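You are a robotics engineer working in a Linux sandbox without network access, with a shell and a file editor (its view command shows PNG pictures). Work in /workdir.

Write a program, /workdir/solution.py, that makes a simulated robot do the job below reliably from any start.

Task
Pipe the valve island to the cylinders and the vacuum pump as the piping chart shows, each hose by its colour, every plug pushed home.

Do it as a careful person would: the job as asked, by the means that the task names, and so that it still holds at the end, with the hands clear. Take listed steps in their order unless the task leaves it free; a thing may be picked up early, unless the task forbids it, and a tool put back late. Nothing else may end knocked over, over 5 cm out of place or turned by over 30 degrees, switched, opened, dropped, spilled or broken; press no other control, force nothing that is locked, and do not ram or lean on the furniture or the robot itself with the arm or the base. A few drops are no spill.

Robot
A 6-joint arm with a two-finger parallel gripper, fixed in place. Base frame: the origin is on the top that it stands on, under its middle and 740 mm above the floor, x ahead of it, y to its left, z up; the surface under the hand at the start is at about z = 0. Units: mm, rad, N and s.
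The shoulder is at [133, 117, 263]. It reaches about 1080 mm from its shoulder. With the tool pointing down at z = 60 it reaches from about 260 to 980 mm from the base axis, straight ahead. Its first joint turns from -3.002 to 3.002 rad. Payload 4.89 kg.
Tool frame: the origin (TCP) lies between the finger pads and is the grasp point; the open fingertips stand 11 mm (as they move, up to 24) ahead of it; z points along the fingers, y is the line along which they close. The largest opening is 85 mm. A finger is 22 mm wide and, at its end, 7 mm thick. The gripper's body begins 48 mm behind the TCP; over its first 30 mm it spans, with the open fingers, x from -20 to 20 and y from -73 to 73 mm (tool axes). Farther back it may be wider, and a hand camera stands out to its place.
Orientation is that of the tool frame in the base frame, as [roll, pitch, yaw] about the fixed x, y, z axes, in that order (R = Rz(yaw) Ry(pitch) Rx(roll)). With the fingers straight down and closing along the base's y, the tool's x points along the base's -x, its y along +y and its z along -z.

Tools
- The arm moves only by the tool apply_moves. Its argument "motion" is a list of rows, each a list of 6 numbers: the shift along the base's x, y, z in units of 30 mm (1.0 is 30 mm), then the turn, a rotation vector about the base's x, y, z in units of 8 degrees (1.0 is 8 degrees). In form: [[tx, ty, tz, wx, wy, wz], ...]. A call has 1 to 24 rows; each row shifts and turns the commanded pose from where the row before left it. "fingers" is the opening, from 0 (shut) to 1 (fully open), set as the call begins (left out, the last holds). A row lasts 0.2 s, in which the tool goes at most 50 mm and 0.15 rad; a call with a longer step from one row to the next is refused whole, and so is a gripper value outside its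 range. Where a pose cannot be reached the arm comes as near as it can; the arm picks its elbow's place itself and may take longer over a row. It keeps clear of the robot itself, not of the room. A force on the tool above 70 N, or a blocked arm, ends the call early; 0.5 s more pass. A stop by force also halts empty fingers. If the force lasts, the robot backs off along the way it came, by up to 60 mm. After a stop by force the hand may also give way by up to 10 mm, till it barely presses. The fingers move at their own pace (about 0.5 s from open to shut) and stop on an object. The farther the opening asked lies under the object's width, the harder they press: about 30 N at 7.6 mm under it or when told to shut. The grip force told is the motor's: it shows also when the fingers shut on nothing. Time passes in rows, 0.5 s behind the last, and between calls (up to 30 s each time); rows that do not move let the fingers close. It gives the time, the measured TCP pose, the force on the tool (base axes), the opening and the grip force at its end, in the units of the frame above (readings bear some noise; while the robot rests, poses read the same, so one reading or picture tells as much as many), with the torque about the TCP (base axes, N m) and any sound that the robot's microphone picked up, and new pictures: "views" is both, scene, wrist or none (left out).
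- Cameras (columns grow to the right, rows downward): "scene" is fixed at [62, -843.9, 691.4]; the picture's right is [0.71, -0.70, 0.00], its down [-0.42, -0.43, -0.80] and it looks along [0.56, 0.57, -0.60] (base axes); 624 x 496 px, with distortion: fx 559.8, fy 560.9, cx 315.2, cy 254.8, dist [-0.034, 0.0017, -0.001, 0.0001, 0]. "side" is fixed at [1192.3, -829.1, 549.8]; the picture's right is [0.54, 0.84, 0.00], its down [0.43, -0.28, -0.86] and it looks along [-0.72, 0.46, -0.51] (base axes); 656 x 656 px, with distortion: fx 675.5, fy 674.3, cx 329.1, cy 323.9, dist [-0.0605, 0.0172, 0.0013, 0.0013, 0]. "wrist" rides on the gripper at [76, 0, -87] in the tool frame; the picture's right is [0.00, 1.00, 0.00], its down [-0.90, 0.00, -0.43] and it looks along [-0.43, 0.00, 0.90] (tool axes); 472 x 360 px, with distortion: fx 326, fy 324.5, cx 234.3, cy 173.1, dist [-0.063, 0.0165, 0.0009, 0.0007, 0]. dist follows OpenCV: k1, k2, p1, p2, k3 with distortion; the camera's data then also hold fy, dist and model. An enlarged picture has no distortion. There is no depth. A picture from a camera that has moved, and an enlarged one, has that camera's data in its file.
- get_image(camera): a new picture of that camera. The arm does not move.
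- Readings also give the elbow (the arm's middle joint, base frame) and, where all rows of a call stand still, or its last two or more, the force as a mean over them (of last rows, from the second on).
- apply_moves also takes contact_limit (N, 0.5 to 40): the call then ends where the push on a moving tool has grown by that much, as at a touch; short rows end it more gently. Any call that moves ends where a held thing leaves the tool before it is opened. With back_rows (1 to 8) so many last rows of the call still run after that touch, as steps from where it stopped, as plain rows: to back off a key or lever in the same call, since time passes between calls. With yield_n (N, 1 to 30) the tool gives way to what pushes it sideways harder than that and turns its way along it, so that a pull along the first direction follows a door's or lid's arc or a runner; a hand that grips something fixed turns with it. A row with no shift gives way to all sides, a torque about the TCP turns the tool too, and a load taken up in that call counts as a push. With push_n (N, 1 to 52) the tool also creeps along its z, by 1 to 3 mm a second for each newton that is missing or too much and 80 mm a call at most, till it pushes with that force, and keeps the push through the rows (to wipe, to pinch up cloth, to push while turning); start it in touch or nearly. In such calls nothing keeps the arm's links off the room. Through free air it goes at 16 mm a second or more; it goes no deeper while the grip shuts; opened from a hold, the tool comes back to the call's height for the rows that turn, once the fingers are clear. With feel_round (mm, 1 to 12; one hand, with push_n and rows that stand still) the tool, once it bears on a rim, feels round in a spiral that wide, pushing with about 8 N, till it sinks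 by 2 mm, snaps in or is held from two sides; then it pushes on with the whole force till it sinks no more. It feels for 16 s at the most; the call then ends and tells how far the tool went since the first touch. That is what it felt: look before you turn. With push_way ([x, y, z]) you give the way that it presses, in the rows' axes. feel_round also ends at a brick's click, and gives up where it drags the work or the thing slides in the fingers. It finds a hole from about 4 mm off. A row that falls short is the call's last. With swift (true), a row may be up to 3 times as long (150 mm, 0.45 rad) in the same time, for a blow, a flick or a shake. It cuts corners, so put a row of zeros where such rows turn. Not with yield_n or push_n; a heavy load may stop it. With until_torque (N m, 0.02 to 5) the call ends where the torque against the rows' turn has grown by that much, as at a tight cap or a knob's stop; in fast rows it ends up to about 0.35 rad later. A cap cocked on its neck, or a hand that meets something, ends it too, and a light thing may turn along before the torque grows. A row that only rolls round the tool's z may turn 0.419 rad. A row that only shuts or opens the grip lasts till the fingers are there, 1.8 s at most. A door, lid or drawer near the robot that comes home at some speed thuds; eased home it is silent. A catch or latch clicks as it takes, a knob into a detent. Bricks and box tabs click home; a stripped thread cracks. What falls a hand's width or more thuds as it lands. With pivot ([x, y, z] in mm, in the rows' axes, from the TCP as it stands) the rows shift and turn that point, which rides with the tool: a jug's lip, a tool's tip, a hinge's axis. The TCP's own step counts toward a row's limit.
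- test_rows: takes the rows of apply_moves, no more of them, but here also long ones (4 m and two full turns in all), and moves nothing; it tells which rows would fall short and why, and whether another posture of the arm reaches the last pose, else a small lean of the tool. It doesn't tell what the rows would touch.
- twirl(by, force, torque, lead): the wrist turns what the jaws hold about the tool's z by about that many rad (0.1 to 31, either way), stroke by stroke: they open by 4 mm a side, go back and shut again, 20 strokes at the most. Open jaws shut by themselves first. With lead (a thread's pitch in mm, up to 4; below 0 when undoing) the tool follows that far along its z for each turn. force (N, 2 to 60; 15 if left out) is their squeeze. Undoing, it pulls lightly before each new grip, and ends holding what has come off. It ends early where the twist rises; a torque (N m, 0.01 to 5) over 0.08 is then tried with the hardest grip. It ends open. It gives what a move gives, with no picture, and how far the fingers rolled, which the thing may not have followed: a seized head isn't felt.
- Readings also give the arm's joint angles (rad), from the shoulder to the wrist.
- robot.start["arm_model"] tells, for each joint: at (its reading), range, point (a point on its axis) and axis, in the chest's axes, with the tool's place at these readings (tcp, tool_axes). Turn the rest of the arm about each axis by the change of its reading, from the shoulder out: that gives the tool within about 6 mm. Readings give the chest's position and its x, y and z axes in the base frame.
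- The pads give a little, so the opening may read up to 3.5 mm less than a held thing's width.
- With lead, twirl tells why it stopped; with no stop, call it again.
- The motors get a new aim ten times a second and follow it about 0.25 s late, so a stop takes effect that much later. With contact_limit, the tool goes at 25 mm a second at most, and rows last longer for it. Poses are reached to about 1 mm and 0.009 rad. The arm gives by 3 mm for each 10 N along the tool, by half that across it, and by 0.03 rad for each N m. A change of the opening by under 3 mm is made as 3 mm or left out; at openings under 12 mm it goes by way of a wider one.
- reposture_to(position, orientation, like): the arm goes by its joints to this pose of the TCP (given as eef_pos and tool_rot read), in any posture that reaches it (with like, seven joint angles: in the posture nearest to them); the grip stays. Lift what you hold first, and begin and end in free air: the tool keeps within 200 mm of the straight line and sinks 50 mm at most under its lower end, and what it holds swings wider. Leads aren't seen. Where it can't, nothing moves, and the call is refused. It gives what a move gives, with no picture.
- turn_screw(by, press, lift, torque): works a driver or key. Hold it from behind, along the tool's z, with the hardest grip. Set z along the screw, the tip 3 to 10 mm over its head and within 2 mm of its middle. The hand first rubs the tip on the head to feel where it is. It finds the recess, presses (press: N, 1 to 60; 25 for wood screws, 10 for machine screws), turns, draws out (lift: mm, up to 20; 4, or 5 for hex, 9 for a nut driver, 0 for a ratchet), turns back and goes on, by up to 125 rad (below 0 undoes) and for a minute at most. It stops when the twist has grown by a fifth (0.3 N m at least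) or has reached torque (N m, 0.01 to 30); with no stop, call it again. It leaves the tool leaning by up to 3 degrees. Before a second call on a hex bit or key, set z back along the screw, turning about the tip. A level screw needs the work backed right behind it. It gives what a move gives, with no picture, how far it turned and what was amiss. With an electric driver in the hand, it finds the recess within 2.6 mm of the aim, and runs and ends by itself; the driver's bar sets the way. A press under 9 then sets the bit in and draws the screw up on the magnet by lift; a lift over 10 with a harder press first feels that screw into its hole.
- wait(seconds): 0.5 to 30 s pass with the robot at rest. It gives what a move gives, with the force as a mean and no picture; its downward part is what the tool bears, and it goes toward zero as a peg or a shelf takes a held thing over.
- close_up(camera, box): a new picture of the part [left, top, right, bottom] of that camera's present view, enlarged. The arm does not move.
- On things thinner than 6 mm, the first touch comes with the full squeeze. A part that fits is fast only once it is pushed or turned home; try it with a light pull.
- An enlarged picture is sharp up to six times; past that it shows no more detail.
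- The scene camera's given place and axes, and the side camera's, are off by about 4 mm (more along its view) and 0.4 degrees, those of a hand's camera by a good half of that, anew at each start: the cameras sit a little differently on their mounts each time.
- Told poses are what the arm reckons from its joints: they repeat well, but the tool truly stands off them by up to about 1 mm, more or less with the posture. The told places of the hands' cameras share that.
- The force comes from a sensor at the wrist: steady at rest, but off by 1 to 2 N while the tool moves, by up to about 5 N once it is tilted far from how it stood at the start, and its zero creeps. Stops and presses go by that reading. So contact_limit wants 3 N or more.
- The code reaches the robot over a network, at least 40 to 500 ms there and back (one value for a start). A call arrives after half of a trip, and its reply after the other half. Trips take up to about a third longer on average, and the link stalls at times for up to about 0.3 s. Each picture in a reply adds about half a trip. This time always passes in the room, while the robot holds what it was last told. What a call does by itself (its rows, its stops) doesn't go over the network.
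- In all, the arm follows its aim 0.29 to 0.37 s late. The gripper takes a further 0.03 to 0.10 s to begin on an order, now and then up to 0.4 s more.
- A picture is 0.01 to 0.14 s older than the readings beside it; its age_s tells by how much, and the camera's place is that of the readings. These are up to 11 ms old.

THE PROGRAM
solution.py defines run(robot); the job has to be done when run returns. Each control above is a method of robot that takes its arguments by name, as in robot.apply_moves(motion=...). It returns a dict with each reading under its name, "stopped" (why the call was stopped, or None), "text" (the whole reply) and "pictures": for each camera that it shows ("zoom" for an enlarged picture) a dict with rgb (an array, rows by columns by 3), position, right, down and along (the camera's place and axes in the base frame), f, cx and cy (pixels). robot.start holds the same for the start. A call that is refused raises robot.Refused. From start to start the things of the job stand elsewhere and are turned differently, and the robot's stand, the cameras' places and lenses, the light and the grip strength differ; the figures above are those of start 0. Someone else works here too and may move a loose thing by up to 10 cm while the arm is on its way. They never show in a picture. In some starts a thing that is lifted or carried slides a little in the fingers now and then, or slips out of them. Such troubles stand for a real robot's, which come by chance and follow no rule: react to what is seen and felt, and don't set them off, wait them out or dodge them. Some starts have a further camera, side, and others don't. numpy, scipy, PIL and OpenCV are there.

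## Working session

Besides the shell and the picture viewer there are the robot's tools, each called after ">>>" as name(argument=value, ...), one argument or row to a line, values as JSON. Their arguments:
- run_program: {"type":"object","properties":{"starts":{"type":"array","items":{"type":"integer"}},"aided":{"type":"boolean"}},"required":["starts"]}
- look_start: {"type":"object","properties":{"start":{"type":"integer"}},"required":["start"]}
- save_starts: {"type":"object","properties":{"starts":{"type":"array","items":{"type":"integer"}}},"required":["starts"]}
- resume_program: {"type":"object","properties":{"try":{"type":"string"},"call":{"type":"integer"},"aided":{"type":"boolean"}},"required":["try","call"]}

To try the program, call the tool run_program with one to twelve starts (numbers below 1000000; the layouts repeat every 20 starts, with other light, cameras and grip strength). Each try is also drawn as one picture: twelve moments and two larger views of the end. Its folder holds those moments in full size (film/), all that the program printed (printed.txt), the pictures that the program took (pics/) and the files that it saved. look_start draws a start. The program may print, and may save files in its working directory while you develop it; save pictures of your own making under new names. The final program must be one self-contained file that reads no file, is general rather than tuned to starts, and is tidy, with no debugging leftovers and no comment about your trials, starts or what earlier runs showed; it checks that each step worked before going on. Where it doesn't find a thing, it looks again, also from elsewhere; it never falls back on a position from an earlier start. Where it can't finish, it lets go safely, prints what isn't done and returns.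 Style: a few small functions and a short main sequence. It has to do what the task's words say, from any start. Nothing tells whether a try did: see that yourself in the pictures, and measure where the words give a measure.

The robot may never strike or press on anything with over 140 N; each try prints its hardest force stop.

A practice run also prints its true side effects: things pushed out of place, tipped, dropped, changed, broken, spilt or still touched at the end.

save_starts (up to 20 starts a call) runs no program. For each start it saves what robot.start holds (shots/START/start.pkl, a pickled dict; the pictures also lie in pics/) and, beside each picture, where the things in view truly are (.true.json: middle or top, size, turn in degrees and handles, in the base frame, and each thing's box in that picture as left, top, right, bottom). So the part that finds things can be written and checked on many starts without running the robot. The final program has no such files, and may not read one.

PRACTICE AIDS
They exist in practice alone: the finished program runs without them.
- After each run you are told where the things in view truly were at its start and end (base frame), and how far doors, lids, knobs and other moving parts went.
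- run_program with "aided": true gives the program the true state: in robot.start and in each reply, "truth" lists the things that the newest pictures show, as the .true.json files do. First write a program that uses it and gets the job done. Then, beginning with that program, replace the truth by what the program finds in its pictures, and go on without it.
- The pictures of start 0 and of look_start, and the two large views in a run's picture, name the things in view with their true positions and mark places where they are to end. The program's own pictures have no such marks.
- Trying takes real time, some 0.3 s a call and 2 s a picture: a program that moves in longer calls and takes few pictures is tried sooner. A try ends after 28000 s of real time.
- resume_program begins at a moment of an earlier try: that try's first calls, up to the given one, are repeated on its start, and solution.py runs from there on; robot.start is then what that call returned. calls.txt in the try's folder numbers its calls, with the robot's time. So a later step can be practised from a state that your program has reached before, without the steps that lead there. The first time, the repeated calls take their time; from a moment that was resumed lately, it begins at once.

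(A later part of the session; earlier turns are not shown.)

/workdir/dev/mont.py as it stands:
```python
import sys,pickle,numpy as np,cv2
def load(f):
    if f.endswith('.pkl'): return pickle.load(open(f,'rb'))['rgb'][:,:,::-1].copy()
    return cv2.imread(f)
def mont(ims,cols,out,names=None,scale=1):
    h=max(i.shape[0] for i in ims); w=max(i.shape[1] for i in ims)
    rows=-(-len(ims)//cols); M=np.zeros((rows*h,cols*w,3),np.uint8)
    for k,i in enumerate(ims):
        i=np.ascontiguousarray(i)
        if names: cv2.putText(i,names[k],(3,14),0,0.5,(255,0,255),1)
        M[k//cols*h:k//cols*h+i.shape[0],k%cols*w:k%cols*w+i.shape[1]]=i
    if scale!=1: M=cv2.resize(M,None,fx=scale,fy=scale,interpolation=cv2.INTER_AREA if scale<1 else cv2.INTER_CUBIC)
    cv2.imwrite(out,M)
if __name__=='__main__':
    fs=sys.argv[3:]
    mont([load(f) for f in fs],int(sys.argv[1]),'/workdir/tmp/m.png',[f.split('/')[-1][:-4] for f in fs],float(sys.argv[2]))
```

>>> run_program(
  starts=[300,301,302,303,304,305,306,307,308,309],
)

```text
start 300: the program ran to its end; ended at 459 s after 221 calls; force stops 0; side effects: none; picture: runs/025_start300/film.png
truly, at the start (base frame, mm): blue air hose middle [348.0, -387.0, 4.0]; blue hose plug middle [249.0, -314.0, 9.0], turned 34.0 degrees; blue hose plug middle [316.0, -269.0, 9.0], turned 34.0 degrees; red air hose middle [463.0, -373.0, 4.0]; red hose plug middle [401.0, -267.0, 9.0], turned 11.0 degrees; red hose plug middle [480.0, -252.0, 9.0], turned 11.0 degrees; green air hose middle [583.0, -399.0, 4.0]; green hose plug middle [545.0, -283.0, 9.0], turned -1.0 degrees; green hose plug middle [625.0, -284.0, 9.0], turned -1.0 degrees; yellow air hose middle [766.0, -417.0, 4.0]; yellow hose plug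 middle [683.0, -329.0, 9.0], turned 21.0 degrees; yellow hose plug middle [758.0, -292.0, 9.0], turned 23.0 degrees; black air hose middle [812.0, -469.0, 7.0]; black hose plug middle [869.0, -371.0, 10.0], turned -46.0 degrees; black hose plug middle [889.0, -380.0, 10.0], turned -25.0 degrees; piping chart middle [445.0, 38.0, 133.0], turned 4.0 degrees
truly, at the end (base frame, mm): blue air hose middle [393.0, -305.0, 34.0]; blue hose plug middle [280.0, -202.0, 50.0], turned 0.0 degrees; blue hose plug middle [505.0, -202.0, 50.0], turned -1.0 degrees; red air hose middle [410.0, -314.0, 27.0]; red hose plug middle [360.0, -202.0, 50.0], turned 0.0 degrees; red hose plug middle [460.0, -202.0, 50.0], turned 0.0 degrees; green air hose middle [663.0, -313.0, 27.0]; green hose plug middle [595.0, -202.0, 50.0], turned 0.0 degrees; green hose plug middle [730.0, -202.0, 50.0], turned 0.0 degrees; yellow air hose middle [675.0, -299.0, 32.0]; yellow hose plug middle [550.0, -202.0, 50.0], turned 0.0 degrees; yellow hose plug middle [800.0, -202.0, 50.0], turned -1.0 degrees; black air hose middle [759.0, -303.0, 36.0]; black hose plug middle [640.0, -202.0, 50.0], turned 0.0 degrees; black hose plug middle [880.0, -202.0, 50.0], turned -1.0 degrees

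start 301: the program ran to its end; ended at 479 s after 202 calls; force stops 0; side effects: none; picture: runs/025_start301/film.png
truly, at the start (base frame, mm): blue air hose middle [189.0, -409.0, 4.0]; blue hose plug middle [212.0, -289.0, 9.0], turned -30.0 degrees; blue hose plug middle [281.0, -329.0, 9.0], turned -30.0 degrees; red air hose middle [343.0, -362.0, 4.0]; red hose plug middle [311.0, -244.0, 9.0], turned -4.0 degrees; red hose plug middle [391.0, -249.0, 9.0], turned -4.0 degrees; green air hose middle [516.0, -389.0, 4.0]; green hose plug middle [521.0, -267.0, 9.0], turned -21.0 degrees; green hose plug middle [596.0, -296.0, 9.0], turned -21.0 degrees; yellow air hose middle [731.0, -398.0, 4.0]; yellow hose plug middle [682.0, -286.0, 9.0], turned 5.0 degrees; yellow hose plug middle [762.0, -279.0, 9.0], turned 5.0 degrees; black air hose middle [856.0, -373.0, 4.0]; black hose plug middle [821.0, -256.0, 9.0], turned -2.0 degrees; black hose plug middle [901.0, -259.0, 9.0], turned -2.0 degrees
truly, at the end (base frame, mm): blue air hose middle [393.0, -304.0, 31.0]; blue hose plug middle [280.0, -202.0, 50.0], turned 1.0 degrees; blue hose plug middle [505.0, -202.0, 50.0], turned -1.0 degrees; red air hose middle [410.0, -315.0, 32.0]; red hose plug middle [360.0, -202.0, 50.0], turned 0.0 degrees; red hose plug middle [460.0, -202.0, 50.0], turned 0.0 degrees; green air hose middle [663.0, -313.0, 27.0]; green hose plug middle [595.0, -202.0, 50.0], turned 0.0 degrees; green hose plug middle [730.0, -202.0, 50.0], turned 0.0 degrees; yellow air hose middle [675.0, -300.0, 32.0]; yellow hose plug middle [550.0, -202.0, 50.0], turned 1.0 degrees; yellow hose plug middle [800.0, -202.0, 50.0], turned -1.0 degrees; black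 air hose middle [760.0, -303.0, 37.0]; black hose plug middle [641.0, -202.0, 50.0], turned 2.0 degrees; black hose plug middle [880.0, -202.0, 50.0], turned -1.0 degrees

start 302: the program ran to its end; ended at 445 s after 202 calls; force stops 0; side effects: none; picture: runs/025_start302/film.png
truly, at the start (base frame, mm): blue air hose middle [233.0, -487.0, 4.0]; blue hose plug middle [135.0, -414.0, 9.0], turned 34.0 degrees; blue hose plug middle [201.0, -369.0, 9.0], turned 34.0 degrees; red air hose middle [361.0, -456.0, 4.0]; red hose plug middle [298.0, -351.0, 9.0], turned 12.0 degrees; red hose plug middle [376.0, -335.0, 9.0], turned 12.0 degrees; green air hose middle [480.0, -479.0, 4.0]; green hose plug middle [450.0, -360.0, 9.0], turned -5.0 degrees; green hose plug middle [530.0, -367.0, 9.0], turned -5.0 degrees; yellow air hose middle [662.0, -513.0, 4.0]; yellow hose plug middle [585.0, -417.0, 9.0], turned 20.0 degrees; yellow hose plug middle [661.0, -390.0, 9.0], turned 20.0 degrees; black air hose middle [796.0, -572.0, 4.0]; black hose plug middle [735.0, -465.0, 9.0], turned 11.0 degrees; black hose plug middle [813.0, -451.0, 9.0], turned 11.0 degrees; piping chart middle [449.0, -24.0, 133.0], turned 3.0 degrees
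truly, at the end (base frame, mm): blue air hose middle [293.0, -405.0, 35.0]; blue hose plug middle [180.0, -302.0, 50.0], turned 1.0 degrees; blue hose plug middle [405.0, -302.0, 50.0], turned -1.0 degrees; red air hose middle [309.0, -414.0, 27.0]; red hose plug middle [260.0, -302.0, 50.0], turned 0.0 degrees; red hose plug middle [360.0, -302.0, 50.0], turned 0.0 degrees; green air hose middle [563.0, -413.0, 27.0]; green hose plug middle [495.0, -302.0, 50.0], turned 1.0 degrees; green hose plug middle [630.0, -302.0, 50.0], turned 0.0 degrees; yellow air hose middle [575.0, -400.0, 32.0]; yellow hose plug middle [450.0, -302.0, 50.0], turned 1.0 degrees; yellow hose plug middle [700.0, -302.0, 50.0], turned -1.0 degrees; black air hose middle [659.0, -403.0, 36.0]; black hose plug middle [540.0, -302.0, 50.0], turned 0.0 degrees; black hose plug middle [780.0, -302.0, 50.0], turned -1.0 degrees; piping chart middle [484.0, -62.0, 133.0], turned 11.0 degrees

start 303: the program ran to its end; ended at 542 s after 236 calls; force stops 0; side effects: none; picture: runs/025_start303/film.png
truly, at the start (base frame, mm): blue air hose middle [259.0, -566.0, 4.0]; blue hose plug middle [204.0, -456.0, 9.0], turned 8.0 degrees; blue hose plug middle [283.0, -446.0, 9.0], turned 8.0 degrees; red air hose middle [406.0, -455.0, 4.0]; red hose plug middle [374.0, -337.0, 9.0], turned -4.0 degrees; red hose plug middle [453.0, -342.0, 9.0], turned -4.0 degrees; green air hose middle [558.0, -464.0, 4.0]; green hose plug middle [515.0, -349.0, 9.0], turned 1.0 degrees; green hose plug middle [596.0, -347.0, 9.0], turned 1.0 degrees; yellow air hose middle [661.0, -521.0, 5.0]; yellow hose plug middle [575.0, -435.0, 10.0], turned 26.0 degrees; yellow hose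 plug middle [643.0, -400.0, 9.0], turned 27.0 degrees; black air hose middle [770.0, -540.0, 4.0]; black hose plug middle [711.0, -432.0, 9.0], turned 10.0 degrees; black hose plug middle [790.0, -419.0, 9.0], turned 10.0 degrees
truly, at the end (base frame, mm): blue air hose middle [393.0, -405.0, 35.0]; blue hose plug middle [280.0, -302.0, 50.0], turned 1.0 degrees; blue hose plug middle [505.0, -302.0, 50.0], turned -1.0 degrees; red air hose middle [409.0, -414.0, 27.0]; red hose plug middle [360.0, -302.0, 50.0], turned 0.0 degrees; red hose plug middle [460.0, -302.0, 50.0], turned 0.0 degrees; green air hose middle [660.0, -415.0, 34.0]; green hose plug middle [595.0, -302.0, 50.0], turned 0.0 degrees; green hose plug middle [730.0, -302.0, 50.0], turned -1.0 degrees; yellow air hose middle [672.0, -401.0, 37.0]; yellow hose plug middle [551.0, -302.0, 50.0], turned 2.0 degrees; yellow hose plug middle [799.0, -302.0, 50.0], turned -2.0 degrees; black air hose middle [760.0, -402.0, 33.0]; black hose plug middle [640.0, -302.0, 50.0], turned 0.0 degrees; black hose plug middle [880.0, -302.0, 50.0], turned -1.0 degrees; piping chart middle [596.0, -30.0, 133.0], turned -5.0 degrees

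start 304: the program ran to its end; ended at 434 s after 202 calls; force stops 0; side effects: none; picture: runs/025_start304/film.png
truly, at the start (base frame, mm): blue air hose middle [244.0, -497.0, 4.0]; blue hose plug middle [170.0, -399.0, 9.0], turned 18.0 degrees; blue hose plug middle [246.0, -375.0, 9.0], turned 18.0 degrees; red air hose middle [408.0, -482.0, 4.0]; red hose plug middle [340.0, -381.0, 9.0], turned 15.0 degrees; red hose plug middle [417.0, -360.0, 9.0], turned 15.0 degrees; green air hose middle [565.0, -457.0, 4.0]; green hose plug middle [504.0, -358.0, 9.0], turned 20.0 degrees; green hose plug middle [579.0, -331.0, 9.0], turned 19.0 degrees; yellow air hose middle [664.0, -508.0, 4.0]; yellow hose plug middle [601.0, -403.0, 9.0], turned 12.0 degrees; yellow hose plug middle [680.0, -387.0, 9.0], turned 12.0 degrees; black air hose middle [795.0, -429.0, 4.0]; black hose plug middle [774.0, -308.0, 9.0], turned -9.0 degrees; black hose plug middle [853.0, -321.0, 9.0], turned -9.0 degrees; piping chart middle [484.0, 0.0, 133.0], turned -4.0 degrees
truly, at the end (base frame, mm): blue air hose middle [343.0, -355.0, 35.0]; blue hose plug middle [230.0, -252.0, 50.0], turned 0.0 degrees; blue hose plug middle [455.0, -252.0, 50.0], turned -1.0 degrees; red air hose middle [359.0, -364.0, 27.0]; red hose plug middle [310.0, -252.0, 50.0], turned 0.0 degrees; red hose plug middle [410.0, -252.0, 50.0], turned 0.0 degrees; green air hose middle [601.0, -361.0, 28.0]; green hose plug middle [545.0, -252.0, 50.0], turned 0.0 degrees; green hose plug middle [680.0, -252.0, 50.0], turned 0.0 degrees; yellow air hose middle [625.0, -350.0, 32.0]; yellow hose plug middle [500.0, -252.0, 50.0], turned 1.0 degrees; yellow hose plug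 middle [750.0, -252.0, 50.0], turned -1.0 degrees; black air hose middle [709.0, -353.0, 36.0]; black hose plug middle [590.0, -252.0, 50.0], turned 1.0 degrees; black hose plug middle [830.0, -252.0, 50.0], turned -1.0 degrees; piping chart middle [484.0, 0.0, 133.0], turned -4.0 degrees

start 305: the program ran to its end; ended at 518 s after 206 calls; force stops 0; side effects: none; picture: runs/025_start305/film.png
truly, at the start (base frame, mm): blue air hose middle [176.0, -519.0, 4.0]; blue hose plug middle [185.0, -397.0, 9.0], turned -23.0 degrees; blue hose plug middle [259.0, -428.0, 9.0], turned -23.0 degrees; red air hose middle [313.0, -408.0, 4.0]; red hose plug middle [274.0, -288.0, 9.0], turned -7.0 degrees; red hose plug middle [354.0, -297.0, 9.0], turned -7.0 degrees; green air hose middle [491.0, -458.0, 4.0]; green hose plug middle [452.0, -342.0, 9.0], turned 0.0 degrees; green hose plug middle [532.0, -343.0, 9.0], turned 0.0 degrees; yellow air hose middle [650.0, -405.0, 4.0]; yellow hose plug middle [652.0, -282.0, 9.0], turned -20.0 degrees; yellow hose plug middle [727.0, -310.0, 9.0], turned -20.0 degrees; black air hose middle [847.0, -486.0, 4.0]; black hose plug middle [796.0, -375.0, 9.0], turned 5.0 degrees; black hose plug middle [875.0, -367.0, 9.0], turned 5.0 degrees
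truly, at the end (base frame, mm): blue air hose middle [343.0, -355.0, 35.0]; blue hose plug middle [230.0, -252.0, 50.0], turned 1.0 degrees; blue hose plug middle [455.0, -252.0, 50.0], turned -1.0 degrees; red air hose middle [372.0, -363.0, 28.0]; red hose plug middle [310.0, -252.0, 50.0], turned 0.0 degrees; red hose plug middle [410.0, -252.0, 50.0], turned 0.0 degrees; green air hose middle [612.0, -363.0, 29.0]; green hose plug middle [545.0, -252.0, 50.0], turned 0.0 degrees; green hose plug middle [680.0, -252.0, 50.0], turned 0.0 degrees; yellow air hose middle [625.0, -350.0, 33.0]; yellow hose plug middle [500.0, -252.0, 50.0], turned 1.0 degrees; yellow hose plug middle [750.0, -252.0, 50.0], turned -1.0 degrees; black air hose middle [709.0, -353.0, 37.0]; black hose plug middle [590.0, -252.0, 50.0], turned 0.0 degrees; black hose plug middle [830.0, -252.0, 50.0], turned -1.0 degrees; piping chart middle [496.0, -12.0, 133.0], turned 3.0 degrees

start 306: the program ran to its end; ended at 499 s after 223 calls; force stops 0; side effects: none; picture: runs/025_start306/film.png
truly, at the start (base frame, mm): blue air hose middle [-3.0, -490.0, 4.0]; blue hose plug middle [28.0, -371.0, 9.0], turned -34.0 degrees; blue hose plug middle [95.0, -416.0, 9.0], turned -34.0 degrees; red air hose middle [322.0, -533.0, 4.0]; red hose plug middle [245.0, -438.0, 9.0], turned 20.0 degrees; red hose plug middle [320.0, -411.0, 9.0], turned 20.0 degrees; green air hose middle [383.0, -459.0, 4.0]; green hose plug middle [334.0, -338.0, 9.0], turned -12.0 degrees; green hose plug middle [412.0, -354.0, 9.0], turned -12.0 degrees; yellow air hose middle [541.0, -493.0, 4.0]; yellow hose plug middle [539.0, -371.0, 9.0], turned -18.0 degrees; yellow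 hose plug middle [615.0, -396.0, 9.0], turned -18.0 degrees; black air hose middle [741.0, -475.0, 4.0]; black hose plug middle [684.0, -367.0, 9.0], turned 9.0 degrees; black hose plug middle [763.0, -354.0, 9.0], turned 9.0 degrees
truly, at the end (base frame, mm): blue air hose middle [243.0, -403.0, 30.0]; blue hose plug middle [130.0, -302.0, 50.0], turned 1.0 degrees; blue hose plug middle [355.0, -302.0, 50.0], turned -1.0 degrees; red air hose middle [259.0, -415.0, 32.0]; red hose plug middle [210.0, -302.0, 50.0], turned 0.0 degrees; red hose plug middle [310.0, -302.0, 50.0], turned 0.0 degrees; green air hose middle [534.0, -409.0, 29.0]; green hose plug middle [445.0, -302.0, 50.0], turned 0.0 degrees; green hose plug middle [580.0, -302.0, 50.0], turned -1.0 degrees; yellow air hose middle [526.0, -400.0, 32.0]; yellow hose plug middle [400.0, -302.0, 50.0], turned 1.0 degrees; yellow hose plug middle [650.0, -302.0, 50.0], turned -1.0 degrees; black air hose middle [610.0, -403.0, 35.0]; black hose plug middle [490.0, -302.0, 50.0], turned 1.0 degrees; black hose plug middle [730.0, -302.0, 50.0], turned 0.0 degrees; piping chart middle [520.0, -40.0, 133.0], turned 3.0 degrees

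start 307: the program ran to its end; ended at 606 s after 236 calls; force stops 0; side effects: none; picture: runs/025_start307/film.png
truly, at the start (base frame, mm): blue air hose middle [334.0, -444.0, 9.0]; blue hose plug middle [224.0, -393.0, 9.0], turned 47.0 degrees; blue hose plug middle [267.0, -344.0, 10.0], turned 51.0 degrees; red air hose middle [383.0, -436.0, 4.0]; red hose plug middle [367.0, -314.0, 9.0], turned -11.0 degrees; red hose plug middle [437.0, -329.0, 9.0], turned -6.0 degrees; green air hose middle [510.0, -390.0, 4.0]; green hose plug middle [498.0, -268.0, 9.0], turned -13.0 degrees; green hose plug middle [575.0, -286.0, 9.0], turned -13.0 degrees; yellow air hose middle [646.0, -461.0, 4.0]; yellow hose plug middle [635.0, -339.0, 9.0], turned -14.0 degrees; yellow hose plug middle [713.0, -359.0, 9.0], turned -14.0 degrees; black air hose middle [879.0, -382.0, 4.0]; black hose plug middle [845.0, -264.0, 9.0], turned -3.0 degrees; black hose plug middle [925.0, -268.0, 9.0], turned -3.0 degrees; piping chart middle [639.0, 54.0, 133.0], turned -5.0 degrees
truly, at the end (base frame, mm): blue air hose middle [394.0, -304.0, 34.0]; blue hose plug middle [280.0, -202.0, 50.0], turned 0.0 degrees; blue hose plug middle [505.0, -202.0, 50.0], turned 0.0 degrees; red air hose middle [410.0, -314.0, 27.0]; red hose plug middle [360.0, -202.0, 50.0], turned 0.0 degrees; red hose plug middle [460.0, -202.0, 50.0], turned 0.0 degrees; green air hose middle [662.0, -313.0, 26.0]; green hose plug middle [595.0, -202.0, 50.0], turned 0.0 degrees; green hose plug middle [730.0, -202.0, 50.0], turned -1.0 degrees; yellow air hose middle [675.0, -299.0, 31.0]; yellow hose plug middle [550.0, -202.0, 50.0], turned 0.0 degrees; yellow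 hose plug middle [800.0, -202.0, 50.0], turned -1.0 degrees; black air hose middle [759.0, -303.0, 36.0]; black hose plug middle [640.0, -202.0, 50.0], turned 0.0 degrees; black hose plug middle [880.0, -202.0, 50.0], turned -1.0 degrees; piping chart middle [639.0, 54.0, 133.0], turned -5.0 degrees

start 308: the program ran to its end; ended at 441 s after 206 calls; force stops 0; side effects: none; picture: runs/025_start308/film.png
truly, at the start (base frame, mm): blue air hose middle [259.0, -435.0, 4.0]; blue hose plug middle [260.0, -313.0, 9.0], turned -19.0 degrees; blue hose plug middle [335.0, -339.0, 9.0], turned -19.0 degrees; red air hose middle [443.0, -356.0, 4.0]; red hose plug middle [402.0, -240.0, 9.0], turned 0.0 degrees; red hose plug middle [482.0, -240.0, 9.0], turned 0.0 degrees; green air hose middle [566.0, -384.0, 4.0]; green hose plug middle [551.0, -262.0, 9.0], turned -12.0 degrees; green hose plug middle [629.0, -279.0, 9.0], turned -12.0 degrees; yellow air hose middle [761.0, -403.0, 4.0]; yellow hose plug middle [685.0, -307.0, 9.0], turned 20.0 degrees; yellow hose plug middle [760.0, -281.0, 9.0], turned 20.0 degrees; black air hose middle [927.0, -435.0, 4.0]; black hose plug middle [830.0, -360.0, 9.0], turned 33.0 degrees; black hose plug middle [897.0, -317.0, 9.0], turned 33.0 degrees; piping chart middle [450.0, 73.0, 133.0], turned -3.0 degrees
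truly, at the end (base frame, mm): blue air hose middle [393.0, -303.0, 29.0]; blue hose plug middle [280.0, -202.0, 50.0], turned 1.0 degrees; blue hose plug middle [505.0, -202.0, 50.0], turned 0.0 degrees; red air hose middle [408.0, -315.0, 32.0]; red hose plug middle [360.0, -202.0, 50.0], turned 0.0 degrees; red hose plug middle [460.0, -202.0, 50.0], turned 0.0 degrees; green air hose middle [663.0, -313.0, 27.0]; green hose plug middle [595.0, -202.0, 50.0], turned 0.0 degrees; green hose plug middle [730.0, -202.0, 50.0], turned 0.0 degrees; yellow air hose middle [675.0, -300.0, 32.0]; yellow hose plug middle [550.0, -202.0, 50.0], turned 1.0 degrees; yellow hose plug middle [800.0, -202.0, 50.0], turned -1.0 degrees; black air hose middle [759.0, -303.0, 37.0]; black hose plug middle [640.0, -202.0, 50.0], turned 0.0 degrees; black hose plug middle [880.0, -202.0, 50.0], turned -1.0 degrees

start 309: the program ran to its end; ended at 424 s after 202 calls; force stops 0; side effects: none; picture: runs/025_start309/film.png
truly, at the start (base frame, mm): blue air hose middle [341.0, -486.0, 4.0]; blue hose plug middle [270.0, -386.0, 9.0], turned 16.0 degrees; blue hose plug middle [347.0, -364.0, 9.0], turned 16.0 degrees; red air hose middle [568.0, -440.0, 4.0]; red hose plug middle [533.0, -325.0, 9.0], turned -2.0 degrees; red hose plug middle [613.0, -325.0, 9.0], turned -3.0 degrees; green air hose middle [587.0, -438.0, 6.0]; green hose plug middle [591.0, -317.0, 9.0], turned -20.0 degrees; green hose plug middle [650.0, -337.0, 9.0], turned -13.0 degrees; yellow air hose middle [762.0, -463.0, 4.0]; yellow hose plug middle [742.0, -346.0, 9.0], turned -11.0 degrees; yellow hose plug middle [821.0, -352.0, 9.0], turned -12.0 degrees; black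 air hose middle [868.0, -488.0, 4.0]; black hose plug middle [869.0, -362.0, 9.0], turned -17.0 degrees; black hose plug middle [941.0, -394.0, 9.0], turned -18.0 degrees; piping chart middle [461.0, 0.0, 133.0], turned 3.0 degrees
truly, at the end (base frame, mm): blue air hose middle [443.0, -355.0, 34.0]; blue hose plug middle [330.0, -252.0, 50.0], turned 0.0 degrees; blue hose plug middle [555.0, -252.0, 50.0], turned -1.0 degrees; red air hose middle [459.0, -364.0, 27.0]; red hose plug middle [410.0, -252.0, 50.0], turned 0.0 degrees; red hose plug middle [510.0, -252.0, 50.0], turned 0.0 degrees; green air hose middle [712.0, -363.0, 28.0]; green hose plug middle [645.0, -252.0, 50.0], turned 0.0 degrees; green hose plug middle [780.0, -252.0, 50.0], turned 0.0 degrees; yellow air hose middle [725.0, -349.0, 33.0]; yellow hose plug middle [600.0, -252.0, 50.0], turned 0.0 degrees; yellow hose plug middle [850.0, -252.0, 50.0], turned -1.0 degrees; black air hose middle [809.0, -353.0, 38.0]; black hose plug middle [690.0, -252.0, 50.0], turned 0.0 degrees; black hose plug middle [930.0, -252.0, 50.0], turned -1.0 degrees
```

```bash
cd /workdir; cat runs/025_*/printed.txt | wc -c
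```

```text
0
```

>>> run_program(
  starts=[310,311,312,313,314,315,316,317,318,319],
)

```text
start 310: the program ran to its end; ended at 608 s after 262 calls; force stops 0; side effects: none; picture: runs/026_start310/film.png
truly, at the start (base frame, mm): blue air hose middle [341.0, -399.0, 6.0]; blue hose plug middle [311.0, -275.0, 9.0], turned -4.0 degrees; blue hose plug middle [408.0, -295.0, 10.0], turned -13.0 degrees; red air hose middle [399.0, -297.0, 4.0]; red hose plug middle [357.0, -183.0, 9.0], turned 1.0 degrees; red hose plug middle [436.0, -181.0, 9.0], turned 2.0 degrees; green air hose middle [587.0, -354.0, 4.0]; green hose plug middle [547.0, -238.0, 9.0], turned 0.0 degrees; green hose plug middle [627.0, -238.0, 9.0], turned 0.0 degrees; yellow air hose middle [704.0, -425.0, 4.0]; yellow hose plug middle [649.0, -313.0, 10.0], turned 9.0 degrees; yellow hose plug middle [735.0, -306.0, 10.0], turned 4.0 degrees; black air hose middle [800.0, -317.0, 4.0]; black hose plug middle [828.0, -199.0, 9.0], turned -32.0 degrees; black hose plug middle [897.0, -239.0, 9.0], turned -33.0 degrees
truly, at the end (base frame, mm): blue air hose middle [391.0, -255.0, 34.0]; blue hose plug middle [280.0, -152.0, 50.0], turned 1.0 degrees; blue hose plug middle [505.0, -152.0, 50.0], turned -1.0 degrees; red air hose middle [410.0, -264.0, 27.0]; red hose plug middle [360.0, -152.0, 50.0], turned 0.0 degrees; red hose plug middle [460.0, -152.0, 50.0], turned 0.0 degrees; green air hose middle [663.0, -263.0, 27.0]; green hose plug middle [595.0, -152.0, 50.0], turned 0.0 degrees; green hose plug middle [730.0, -152.0, 50.0], turned 0.0 degrees; yellow air hose middle [676.0, -249.0, 32.0]; yellow hose plug middle [550.0, -152.0, 50.0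], turned 1.0 degrees; yellow hose plug middle [800.0, -152.0, 50.0], turned 0.0 degrees; black air hose middle [760.0, -253.0, 36.0]; black hose plug middle [640.0, -152.0, 50.0], turned 1.0 degrees; black hose plug middle [880.0, -152.0, 50.0], turned 0.0 degrees; piping chart middle [602.0, 99.0, 133.0], turned -4.0 degrees

start 311: the program ran to its end; ended at 436 s after 202 calls; force stops 0; side effects: none; picture: runs/026_start311/film.png
truly, at the start (base frame, mm): blue air hose middle [234.0, -408.0, 4.0]; blue hose plug middle [156.0, -313.0, 9.0], turned 21.0 degrees; blue hose plug middle [231.0, -285.0, 9.0], turned 21.0 degrees; red air hose middle [349.0, -432.0, 4.0]; red hose plug middle [349.0, -310.0, 9.0], turned -19.0 degrees; red hose plug middle [425.0, -336.0, 9.0], turned -19.0 degrees; green air hose middle [462.0, -381.0, 4.0]; green hose plug middle [483.0, -258.0, 9.0], turned -31.0 degrees; green hose plug middle [552.0, -300.0, 9.0], turned -31.0 degrees; yellow air hose middle [745.0, -378.0, 4.0]; yellow hose plug middle [642.0, -314.0, 9.0], turned 38.0 degrees; yellow hose plug middle [703.0, -263.0, 9.0], turned 40.0 degrees; black air hose middle [808.0, -440.0, 7.0]; black hose plug middle [813.0, -320.0, 10.0], turned -20.0 degrees; black hose plug middle [875.0, -338.0, 10.0], turned -16.0 degrees; piping chart middle [525.0, 50.0, 133.0], turned -5.0 degrees
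truly, at the end (base frame, mm): blue air hose middle [343.0, -305.0, 35.0]; blue hose plug middle [230.0, -202.0, 50.0], turned 1.0 degrees; blue hose plug middle [455.0, -202.0, 50.0], turned -1.0 degrees; red air hose middle [360.0, -314.0, 27.0]; red hose plug middle [310.0, -202.0, 50.0], turned 0.0 degrees; red hose plug middle [410.0, -202.0, 50.0], turned 0.0 degrees; green air hose middle [616.0, -313.0, 29.0]; green hose plug middle [545.0, -202.0, 50.0], turned 0.0 degrees; green hose plug middle [680.0, -202.0, 50.0], turned 0.0 degrees; yellow air hose middle [625.0, -300.0, 34.0]; yellow hose plug middle [500.0, -202.0, 50.0], turned 1.0 degrees; yellow hose plug middle [749.0, -202.0, 50.0], turned -2.0 degrees; black air hose middle [710.0, -303.0, 38.0]; black hose plug middle [590.0, -202.0, 50.0], turned 1.0 degrees; black hose plug middle [830.0, -202.0, 50.0], turned -1.0 degrees; piping chart middle [525.0, 50.0, 133.0], turned -5.0 degrees

start 312: the program ran to its end; ended at 470 s after 217 calls; force stops 0; side effects: none; picture: runs/026_start312/film.png
truly, at the start (base frame, mm): blue air hose middle [240.0, -418.0, 4.0]; blue hose plug middle [182.0, -310.0, 9.0], turned 9.0 degrees; blue hose plug middle [261.0, -297.0, 9.0], turned 9.0 degrees; red air hose middle [324.0, -494.0, 6.0]; red hose plug middle [298.0, -389.0, 12.0], turned -155.0 degrees; red hose plug middle [359.0, -388.0, 10.0], turned 152.0 degrees; green air hose middle [476.0, -454.0, 4.0]; green hose plug middle [464.0, -338.0, 9.0], turned -14.0 degrees; green hose plug middle [523.0, -341.0, 9.0], turned -6.0 degrees; yellow air hose middle [650.0, -490.0, 4.0]; yellow hose plug middle [622.0, -371.0, 9.0], turned -6.0 degrees; yellow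 hose plug middle [702.0, -379.0, 9.0], turned -6.0 degrees; black air hose middle [842.0, -447.0, 4.0]; black hose plug middle [759.0, -357.0, 9.0], turned 23.0 degrees; black hose plug middle [833.0, -325.0, 9.0], turned 23.0 degrees; piping chart middle [443.0, 30.0, 133.0], turned 1.0 degrees
truly, at the end (base frame, mm): blue air hose middle [343.0, -354.0, 32.0]; blue hose plug middle [230.0, -252.0, 50.0], turned 1.0 degrees; blue hose plug middle [455.0, -252.0, 50.0], turned -1.0 degrees; red air hose middle [361.0, -366.0, 38.0]; red hose plug middle [410.0, -252.0, 50.0], turned 180.0 degrees; red hose plug middle [310.0, -252.0, 50.0], turned -180.0 degrees; green air hose middle [612.0, -363.0, 27.0]; green hose plug middle [545.0, -252.0, 50.0], turned 0.0 degrees; green hose plug middle [680.0, -252.0, 50.0], turned 0.0 degrees; yellow air hose middle [625.0, -349.0, 32.0]; yellow hose plug middle [500.0, -252.0, 50.0], turned 0.0 degrees; yellow hose plug middle [749.0, -252.0, 50.0], turned -2.0 degrees; black air hose middle [709.0, -353.0, 36.0]; black hose plug middle [590.0, -252.0, 50.0], turned 1.0 degrees; black hose plug middle [830.0, -252.0, 50.0], turned 0.0 degrees; piping chart middle [486.0, 5.0, 133.0], turned 4.0 degrees

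start 313: the program ran to its end; ended at 488 s after 232 calls; force stops 0; side effects: none; picture: runs/026_start313/film.png
truly, at the start (base frame, mm): blue air hose middle [226.0, -347.0, 4.0]; blue hose plug middle [198.0, -228.0, 9.0], turned -6.0 degrees; blue hose plug middle [278.0, -236.0, 9.0], turned -6.0 degrees; red air hose middle [478.0, -460.0, 6.0]; red hose plug middle [473.0, -334.0, 9.0], turned -16.0 degrees; red hose plug middle [556.0, -367.0, 10.0], turned -20.0 degrees; green air hose middle [539.0, -360.0, 4.0]; green hose plug middle [486.0, -247.0, 9.0], turned 7.0 degrees; green hose plug middle [566.0, -242.0, 9.0], turned 7.0 degrees; yellow air hose middle [729.0, -366.0, 4.0]; yellow hose plug middle [658.0, -266.0, 9.0], turned 16.0 degrees; yellow hose plug middle [735.0, -243.0, 9.0], turned 16.0 degrees; black air hose middle [845.0, -448.0, 4.0]; black hose plug middle [794.0, -337.0, 9.0], turned 6.0 degrees; black hose plug middle [873.0, -329.0, 9.0], turned 6.0 degrees; piping chart middle [438.0, 42.0, 133.0], turned 7.0 degrees
truly, at the end (base frame, mm): blue air hose middle [393.0, -303.0, 29.0]; blue hose plug middle [280.0, -202.0, 50.0], turned 0.0 degrees; blue hose plug middle [505.0, -202.0, 50.0], turned 0.0 degrees; red air hose middle [409.0, -315.0, 31.0]; red hose plug middle [360.0, -202.0, 50.0], turned 0.0 degrees; red hose plug middle [460.0, -202.0, 50.0], turned 0.0 degrees; green air hose middle [662.0, -313.0, 28.0]; green hose plug middle [595.0, -202.0, 50.0], turned 0.0 degrees; green hose plug middle [730.0, -202.0, 50.0], turned -1.0 degrees; yellow air hose middle [676.0, -300.0, 33.0]; yellow hose plug middle [550.0, -202.0, 50.0], turned 1.0 degrees; yellow hose plug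 middle [800.0, -202.0, 50.0], turned -1.0 degrees; black air hose middle [759.0, -303.0, 38.0]; black hose plug middle [640.0, -202.0, 50.0], turned 1.0 degrees; black hose plug middle [880.0, -202.0, 50.0], turned -1.0 degrees

start 314: the program ran to its end; ended at 448 s after 202 calls; force stops 0; side effects: none; picture: runs/026_start314/film.png
truly, at the start (base frame, mm): blue air hose middle [210.0, -520.0, 4.0]; blue hose plug middle [220.0, -398.0, 9.0], turned -24.0 degrees; blue hose plug middle [293.0, -430.0, 9.0], turned -24.0 degrees; red air hose middle [333.0, -469.0, 4.0]; red hose plug middle [365.0, -350.0, 9.0], turned -35.0 degrees; red hose plug middle [430.0, -396.0, 9.0], turned -35.0 degrees; green air hose middle [536.0, -471.0, 4.0]; green hose plug middle [552.0, -349.0, 9.0], turned -27.0 degrees; green hose plug middle [624.0, -385.0, 9.0], turned -27.0 degrees; yellow air hose middle [751.0, -462.0, 4.0]; yellow hose plug middle [701.0, -350.0, 9.0], turned 5.0 degrees; yellow hose plug middle [780.0, -343.0, 9.0], turned 5.0 degrees; black air hose middle [852.0, -477.0, 4.0]; black hose plug middle [861.0, -355.0, 9.0], turned -23.0 degrees; black hose plug middle [935.0, -386.0, 9.0], turned -23.0 degrees; piping chart middle [618.0, -40.0, 133.0], turned 0.0 degrees
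truly, at the end (base frame, mm): blue air hose middle [393.0, -405.0, 35.0]; blue hose plug middle [280.0, -302.0, 50.0], turned 1.0 degrees; blue hose plug middle [505.0, -302.0, 50.0], turned -1.0 degrees; red air hose middle [413.0, -414.0, 27.0]; red hose plug middle [360.0, -302.0, 50.0], turned 0.0 degrees; red hose plug middle [460.0, -302.0, 50.0], turned 0.0 degrees; green air hose middle [662.0, -413.0, 27.0]; green hose plug middle [595.0, -302.0, 50.0], turned 0.0 degrees; green hose plug middle [730.0, -302.0, 50.0], turned 0.0 degrees; yellow air hose middle [675.0, -399.0, 32.0]; yellow hose plug middle [550.0, -302.0, 50.0], turned 0.0 degrees; yellow hose plug middle [800.0, -302.0, 50.0], turned 0.0 degrees; black air hose middle [760.0, -403.0, 36.0]; black hose plug middle [640.0, -302.0, 50.0], turned 1.0 degrees; black hose plug middle [880.0, -302.0, 50.0], turned -1.0 degrees; piping chart middle [618.0, -40.0, 133.0], turned 0.0 degrees

start 315: the program ran to its end; ended at 500 s after 232 calls; force stops 0; side effects: none; picture: runs/026_start315/film.png
truly, at the start (base frame, mm): blue air hose middle [340.0, -362.0, 4.0]; blue hose plug middle [247.0, -290.0, 9.0], turned 31.0 degrees; blue hose plug middle [309.0, -239.0, 9.0], turned 30.0 degrees; red air hose middle [405.0, -379.0, 7.0]; red hose plug middle [361.0, -264.0, 10.0], turned 4.0 degrees; red hose plug middle [442.0, -263.0, 10.0], turned 1.0 degrees; green air hose middle [489.0, -315.0, 4.0]; green hose plug middle [463.0, -192.0, 9.0], turned -10.0 degrees; green hose plug middle [542.0, -207.0, 9.0], turned -11.0 degrees; yellow air hose middle [677.0, -329.0, 4.0]; yellow hose plug middle [713.0, -213.0, 9.0], turned -37.0 degrees; yellow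 hose plug middle [778.0, -260.0, 9.0], turned -37.0 degrees; black air hose middle [882.0, -394.0, 4.0]; black hose plug middle [849.0, -276.0, 9.0], turned -3.0 degrees; black hose plug middle [929.0, -281.0, 9.0], turned -3.0 degrees; piping chart middle [678.0, 106.0, 133.0], turned -4.0 degrees
truly, at the end (base frame, mm): blue air hose middle [394.0, -255.0, 34.0]; blue hose plug middle [280.0, -152.0, 50.0], turned 1.0 degrees; blue hose plug middle [505.0, -152.0, 50.0], turned 0.0 degrees; red air hose middle [410.0, -264.0, 27.0]; red hose plug middle [360.0, -152.0, 50.0], turned 0.0 degrees; red hose plug middle [460.0, -152.0, 50.0], turned 0.0 degrees; green air hose middle [668.0, -263.0, 28.0]; green hose plug middle [595.0, -152.0, 50.0], turned 0.0 degrees; green hose plug middle [730.0, -152.0, 50.0], turned 0.0 degrees; yellow air hose middle [675.0, -250.0, 33.0]; yellow hose plug middle [550.0, -152.0, 50.0], turned 0.0 degrees; yellow hose plug middle [800.0, -152.0, 50.0], turned -1.0 degrees; black air hose middle [759.0, -253.0, 37.0]; black hose plug middle [640.0, -152.0, 50.0], turned 1.0 degrees; black hose plug middle [880.0, -152.0, 50.0], turned -1.0 degrees; piping chart middle [678.0, 106.0, 133.0], turned -4.0 degrees

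start 316: the program ran to its end; ended at 460 s after 219 calls; force stops 0; side effects: none; picture: runs/026_start316/film.png
truly, at the start (base frame, mm): blue air hose middle [277.0, -440.0, 4.0]; blue hose plug middle [175.0, -371.0, 9.0], turned 37.0 degrees; blue hose plug middle [239.0, -323.0, 9.0], turned 37.0 degrees; red air hose middle [474.0, -495.0, 4.0]; red hose plug middle [371.0, -434.0, 9.0], turned 38.0 degrees; red hose plug middle [426.0, -380.0, 9.0], turned 41.0 degrees; green air hose middle [526.0, -478.0, 8.0]; green hose plug middle [525.0, -358.0, 10.0], turned -20.0 degrees; green hose plug middle [598.0, -378.0, 10.0], turned -17.0 degrees; yellow air hose middle [703.0, -448.0, 4.0]; yellow hose plug middle [659.0, -334.0, 9.0], turned 2.0 degrees; yellow hose plug middle [739.0, -332.0, 9.0], turned 2.0 degrees; black air hose middle [886.0, -536.0, 4.0]; black hose plug middle [833.0, -426.0, 9.0], turned 7.0 degrees; black hose plug middle [913.0, -417.0, 9.0], turned 7.0 degrees; piping chart middle [553.0, -38.0, 133.0], turned 3.0 degrees
truly, at the end (base frame, mm): blue air hose middle [393.0, -405.0, 35.0]; blue hose plug middle [280.0, -302.0, 50.0], turned 1.0 degrees; blue hose plug middle [505.0, -302.0, 50.0], turned 0.0 degrees; red air hose middle [410.0, -414.0, 27.0]; red hose plug middle [360.0, -302.0, 50.0], turned 0.0 degrees; red hose plug middle [460.0, -302.0, 50.0], turned 0.0 degrees; green air hose middle [662.0, -413.0, 28.0]; green hose plug middle [595.0, -302.0, 50.0], turned 0.0 degrees; green hose plug middle [730.0, -302.0, 50.0], turned 0.0 degrees; yellow air hose middle [675.0, -400.0, 33.0]; yellow hose plug middle [550.0, -302.0, 50.0], turned 0.0 degrees; yellow hose plug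 middle [800.0, -302.0, 50.0], turned -1.0 degrees; black air hose middle [759.0, -403.0, 37.0]; black hose plug middle [640.0, -302.0, 50.0], turned 0.0 degrees; black hose plug middle [880.0, -302.0, 50.0], turned -1.0 degrees; piping chart middle [553.0, -38.0, 133.0], turned 3.0 degrees

start 317: the program ran to its end; ended at 515 s after 217 calls; force stops 0; side effects: none; picture: runs/026_start317/film.png
truly, at the start (base frame, mm): blue air hose middle [316.0, -542.0, 6.0]; blue hose plug middle [280.0, -427.0, 9.0], turned -2.0 degrees; blue hose plug middle [354.0, -425.0, 10.0], turned -1.0 degrees; red air hose middle [369.0, -457.0, 4.0]; red hose plug middle [322.0, -344.0, 9.0], turned 3.0 degrees; red hose plug middle [402.0, -340.0, 9.0], turned 4.0 degrees; green air hose middle [525.0, -511.0, 6.0]; green hose plug middle [449.0, -424.0, 10.0], turned 21.0 degrees; green hose plug middle [496.0, -393.0, 10.0], turned 31.0 degrees; yellow air hose middle [558.0, -573.0, 4.0]; yellow hose plug middle [505.0, -463.0, 9.0], turned 6.0 degrees; yellow hose plug middle [584.0, -453.0, 9.0], turned 7.0 degrees; black air hose middle [886.0, -519.0, 4.0]; black hose plug middle [807.0, -425.0, 9.0], turned 21.0 degrees; black hose plug middle [881.0, -396.0, 9.0], turned 21.0 degrees
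truly, at the end (base frame, mm): blue air hose middle [342.0, -405.0, 34.0]; blue hose plug middle [230.0, -302.0, 50.0], turned 0.0 degrees; blue hose plug middle [455.0, -302.0, 50.0], turned -1.0 degrees; red air hose middle [359.0, -414.0, 27.0]; red hose plug middle [310.0, -302.0, 50.0], turned 0.0 degrees; red hose plug middle [410.0, -302.0, 50.0], turned 0.0 degrees; green air hose middle [614.0, -413.0, 28.0]; green hose plug middle [545.0, -302.0, 50.0], turned 0.0 degrees; green hose plug middle [680.0, -302.0, 50.0], turned 0.0 degrees; yellow air hose middle [624.0, -400.0, 33.0]; yellow hose plug middle [500.0, -302.0, 50.0], turned 1.0 degrees; yellow hose plug middle [750.0, -302.0, 50.0], turned -1.0 degrees; black air hose middle [709.0, -403.0, 36.0]; black hose plug middle [590.0, -302.0, 50.0], turned 1.0 degrees; black hose plug middle [830.0, -302.0, 50.0], turned -1.0 degrees

start 318: the program ran to its end; ended at 425 s after 202 calls; force stops 0; side effects: none; picture: runs/026_start318/film.png
truly, at the start (base frame, mm): blue air hose middle [239.0, -392.0, 4.0]; blue hose plug middle [173.0, -288.0, 9.0], turned 13.0 degrees; blue hose plug middle [251.0, -270.0, 9.0], turned 13.0 degrees; red air hose middle [428.0, -446.0, 4.0]; red hose plug middle [352.0, -351.0, 9.0], turned 19.0 degrees; red hose plug middle [428.0, -324.0, 10.0], turned 20.0 degrees; green air hose middle [474.0, -385.0, 6.0]; green hose plug middle [483.0, -264.0, 9.0], turned -22.0 degrees; green hose plug middle [544.0, -287.0, 9.0], turned -17.0 degrees; yellow air hose middle [633.0, -405.0, 4.0]; yellow hose plug middle [637.0, -283.0, 9.0], turned -21.0 degrees; yellow hose plug middle [712.0, -311.0, 9.0], turned -21.0 degrees;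 black air hose middle [768.0, -438.0, 4.0]; black hose plug middle [777.0, -316.0, 9.0], turned -23.0 degrees; black hose plug middle [851.0, -348.0, 9.0], turned -23.0 degrees
truly, at the end (base frame, mm): blue air hose middle [343.0, -304.0, 30.0]; blue hose plug middle [230.0, -202.0, 50.0], turned 1.0 degrees; blue hose plug middle [455.0, -202.0, 50.0], turned -1.0 degrees; red air hose middle [360.0, -315.0, 32.0]; red hose plug middle [310.0, -202.0, 50.0], turned 0.0 degrees; red hose plug middle [410.0, -202.0, 50.0], turned 0.0 degrees; green air hose middle [612.0, -313.0, 26.0]; green hose plug middle [545.0, -202.0, 50.0], turned 0.0 degrees; green hose plug middle [680.0, -202.0, 50.0], turned -1.0 degrees; yellow air hose middle [625.0, -299.0, 32.0]; yellow hose plug middle [500.0, -202.0, 50.0], turned 1.0 degrees; yellow hose plug middle [750.0, -202.0, 50.0], turned -1.0 degrees; black air hose middle [709.0, -303.0, 35.0]; black hose plug middle [590.0, -202.0, 50.0], turned 1.0 degrees; black hose plug middle [830.0, -202.0, 50.0], turned -1.0 degrees; piping chart middle [589.0, 56.0, 133.0], turned -8.0 degrees

start 319: the program ran to its end; ended at 554 s after 225 calls; force stops 0; side effects: none; picture: runs/026_start319/film.png
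truly, at the start (base frame, mm): blue air hose middle [276.0, -469.0, 4.0]; blue hose plug middle [248.0, -350.0, 9.0], turned -6.0 degrees; blue hose plug middle [328.0, -358.0, 9.0], turned -6.0 degrees; red air hose middle [451.0, -499.0, 4.0]; red hose plug middle [380.0, -399.0, 9.0], turned 16.0 degrees; red hose plug middle [457.0, -376.0, 9.0], turned 16.0 degrees; green air hose middle [610.0, -497.0, 6.0]; green hose plug middle [558.0, -383.0, 9.0], turned 7.0 degrees; green hose plug middle [641.0, -381.0, 9.0], turned 6.0 degrees; yellow air hose middle [695.0, -525.0, 6.0]; yellow hose plug middle [703.0, -408.0, 10.0], turned -25.0 degrees; yellow hose plug middle [778.0, -429.0, 10.0], turned -24.0 degrees; black air hose middle [918.0, -489.0, 4.0]; black hose plug middle [926.0, -367.0, 9.0], turned -23.0 degrees; black hose plug middle [1000.0, -398.0, 9.0], turned -23.0 degrees; piping chart middle [609.0, -40.0, 133.0], turned -6.0 degrees
truly, at the end (base frame, mm): blue air hose middle [443.0, -403.0, 30.0]; blue hose plug middle [330.0, -302.0, 50.0], turned 0.0 degrees; blue hose plug middle [555.0, -302.0, 50.0], turned -1.0 degrees; red air hose middle [460.0, -415.0, 30.0]; red hose plug middle [410.0, -302.0, 50.0], turned 0.0 degrees; red hose plug middle [510.0, -302.0, 50.0], turned 0.0 degrees; green air hose middle [712.0, -413.0, 27.0]; green hose plug middle [645.0, -302.0, 50.0], turned 0.0 degrees; green hose plug middle [780.0, -302.0, 50.0], turned -1.0 degrees; yellow air hose middle [724.0, -401.0, 35.0]; yellow hose plug middle [601.0, -302.0, 50.0], turned 2.0 degrees; yellow hose plug middle [849.0, -302.0, 50.0], turned -2.0 degrees; black air hose middle [809.0, -403.0, 38.0]; black hose plug middle [690.0, -302.0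, 50.0], turned 1.0 degrees; black hose plug middle [930.0, -302.0, 50.0], turned -1.0 degrees; piping chart middle [609.0, -40.0, 133.0], turned -6.0 degrees
```

```bash
cd /workdir; cat runs/026_*/printed.txt | wc -c; md5sum solution.py; python - <<'E'
import sys,glob,cv2
sys.path.insert(0,'/workdir/dev')
from mont import mont
fs=sorted(glob.glob('/workdir/runs/026_start310/pics/*_wrist.png'))[8:]+sorted(glob.glob('/workdir/runs/026_start312/pics/*_wrist.png'))[-3:-1]
print(len(fs))
mont([cv2.imread(f) for f in fs],8,'/workdir/tmp/m.png',[f.split('start')[1][:3]+':'+f.split('/')[-1][:3] for f in fs],0.41)
E
```

```text
0
dccc512499ab3b7d71eb0265d30c9553  solution.py
43
```

View /workdir/tmp/m.png

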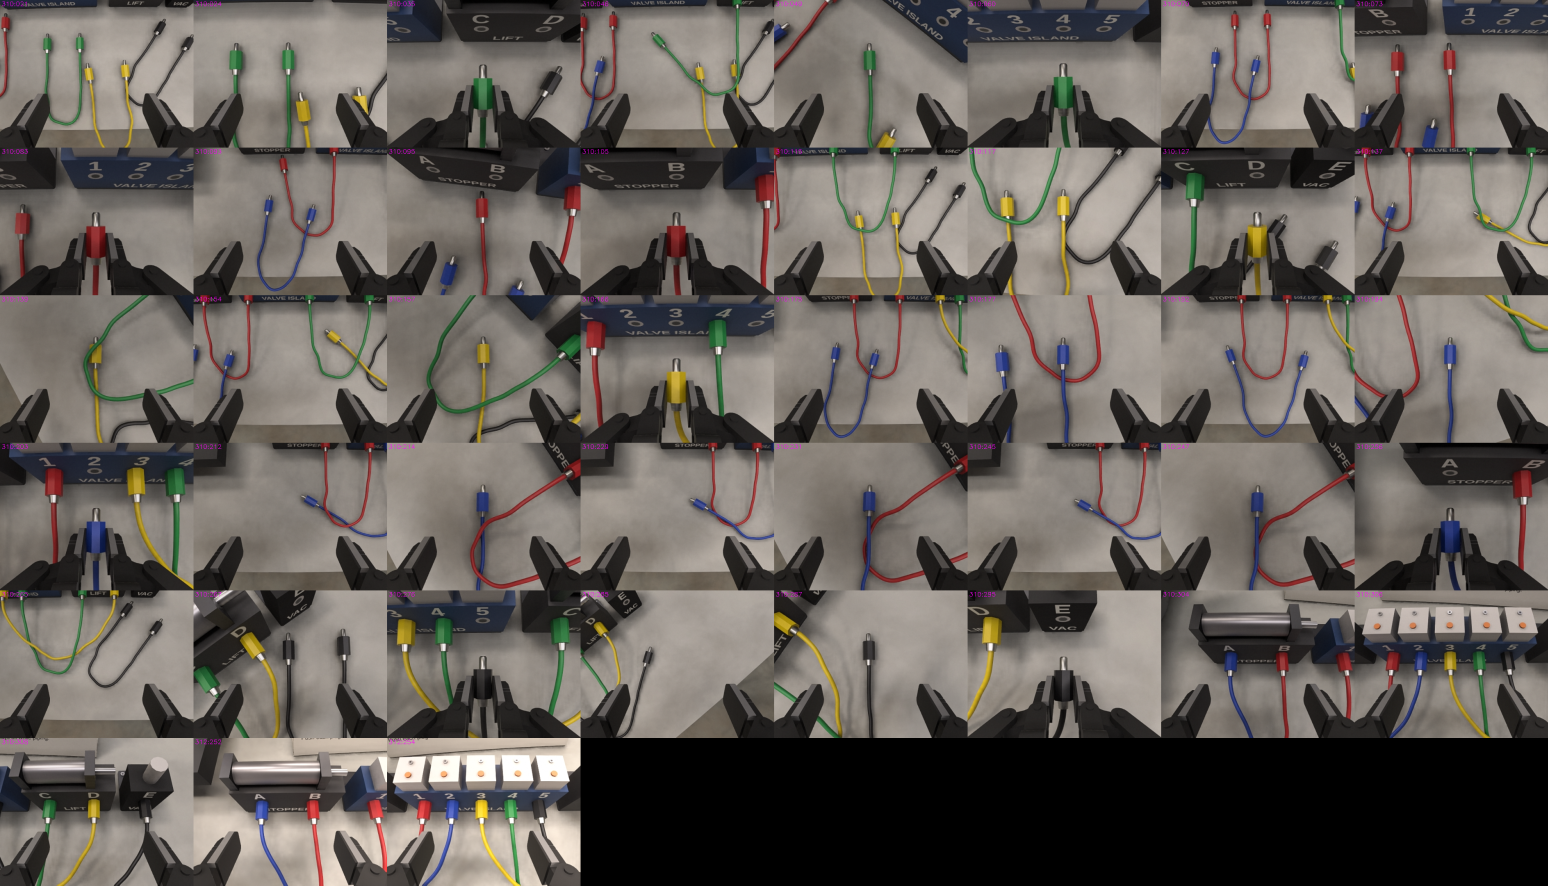

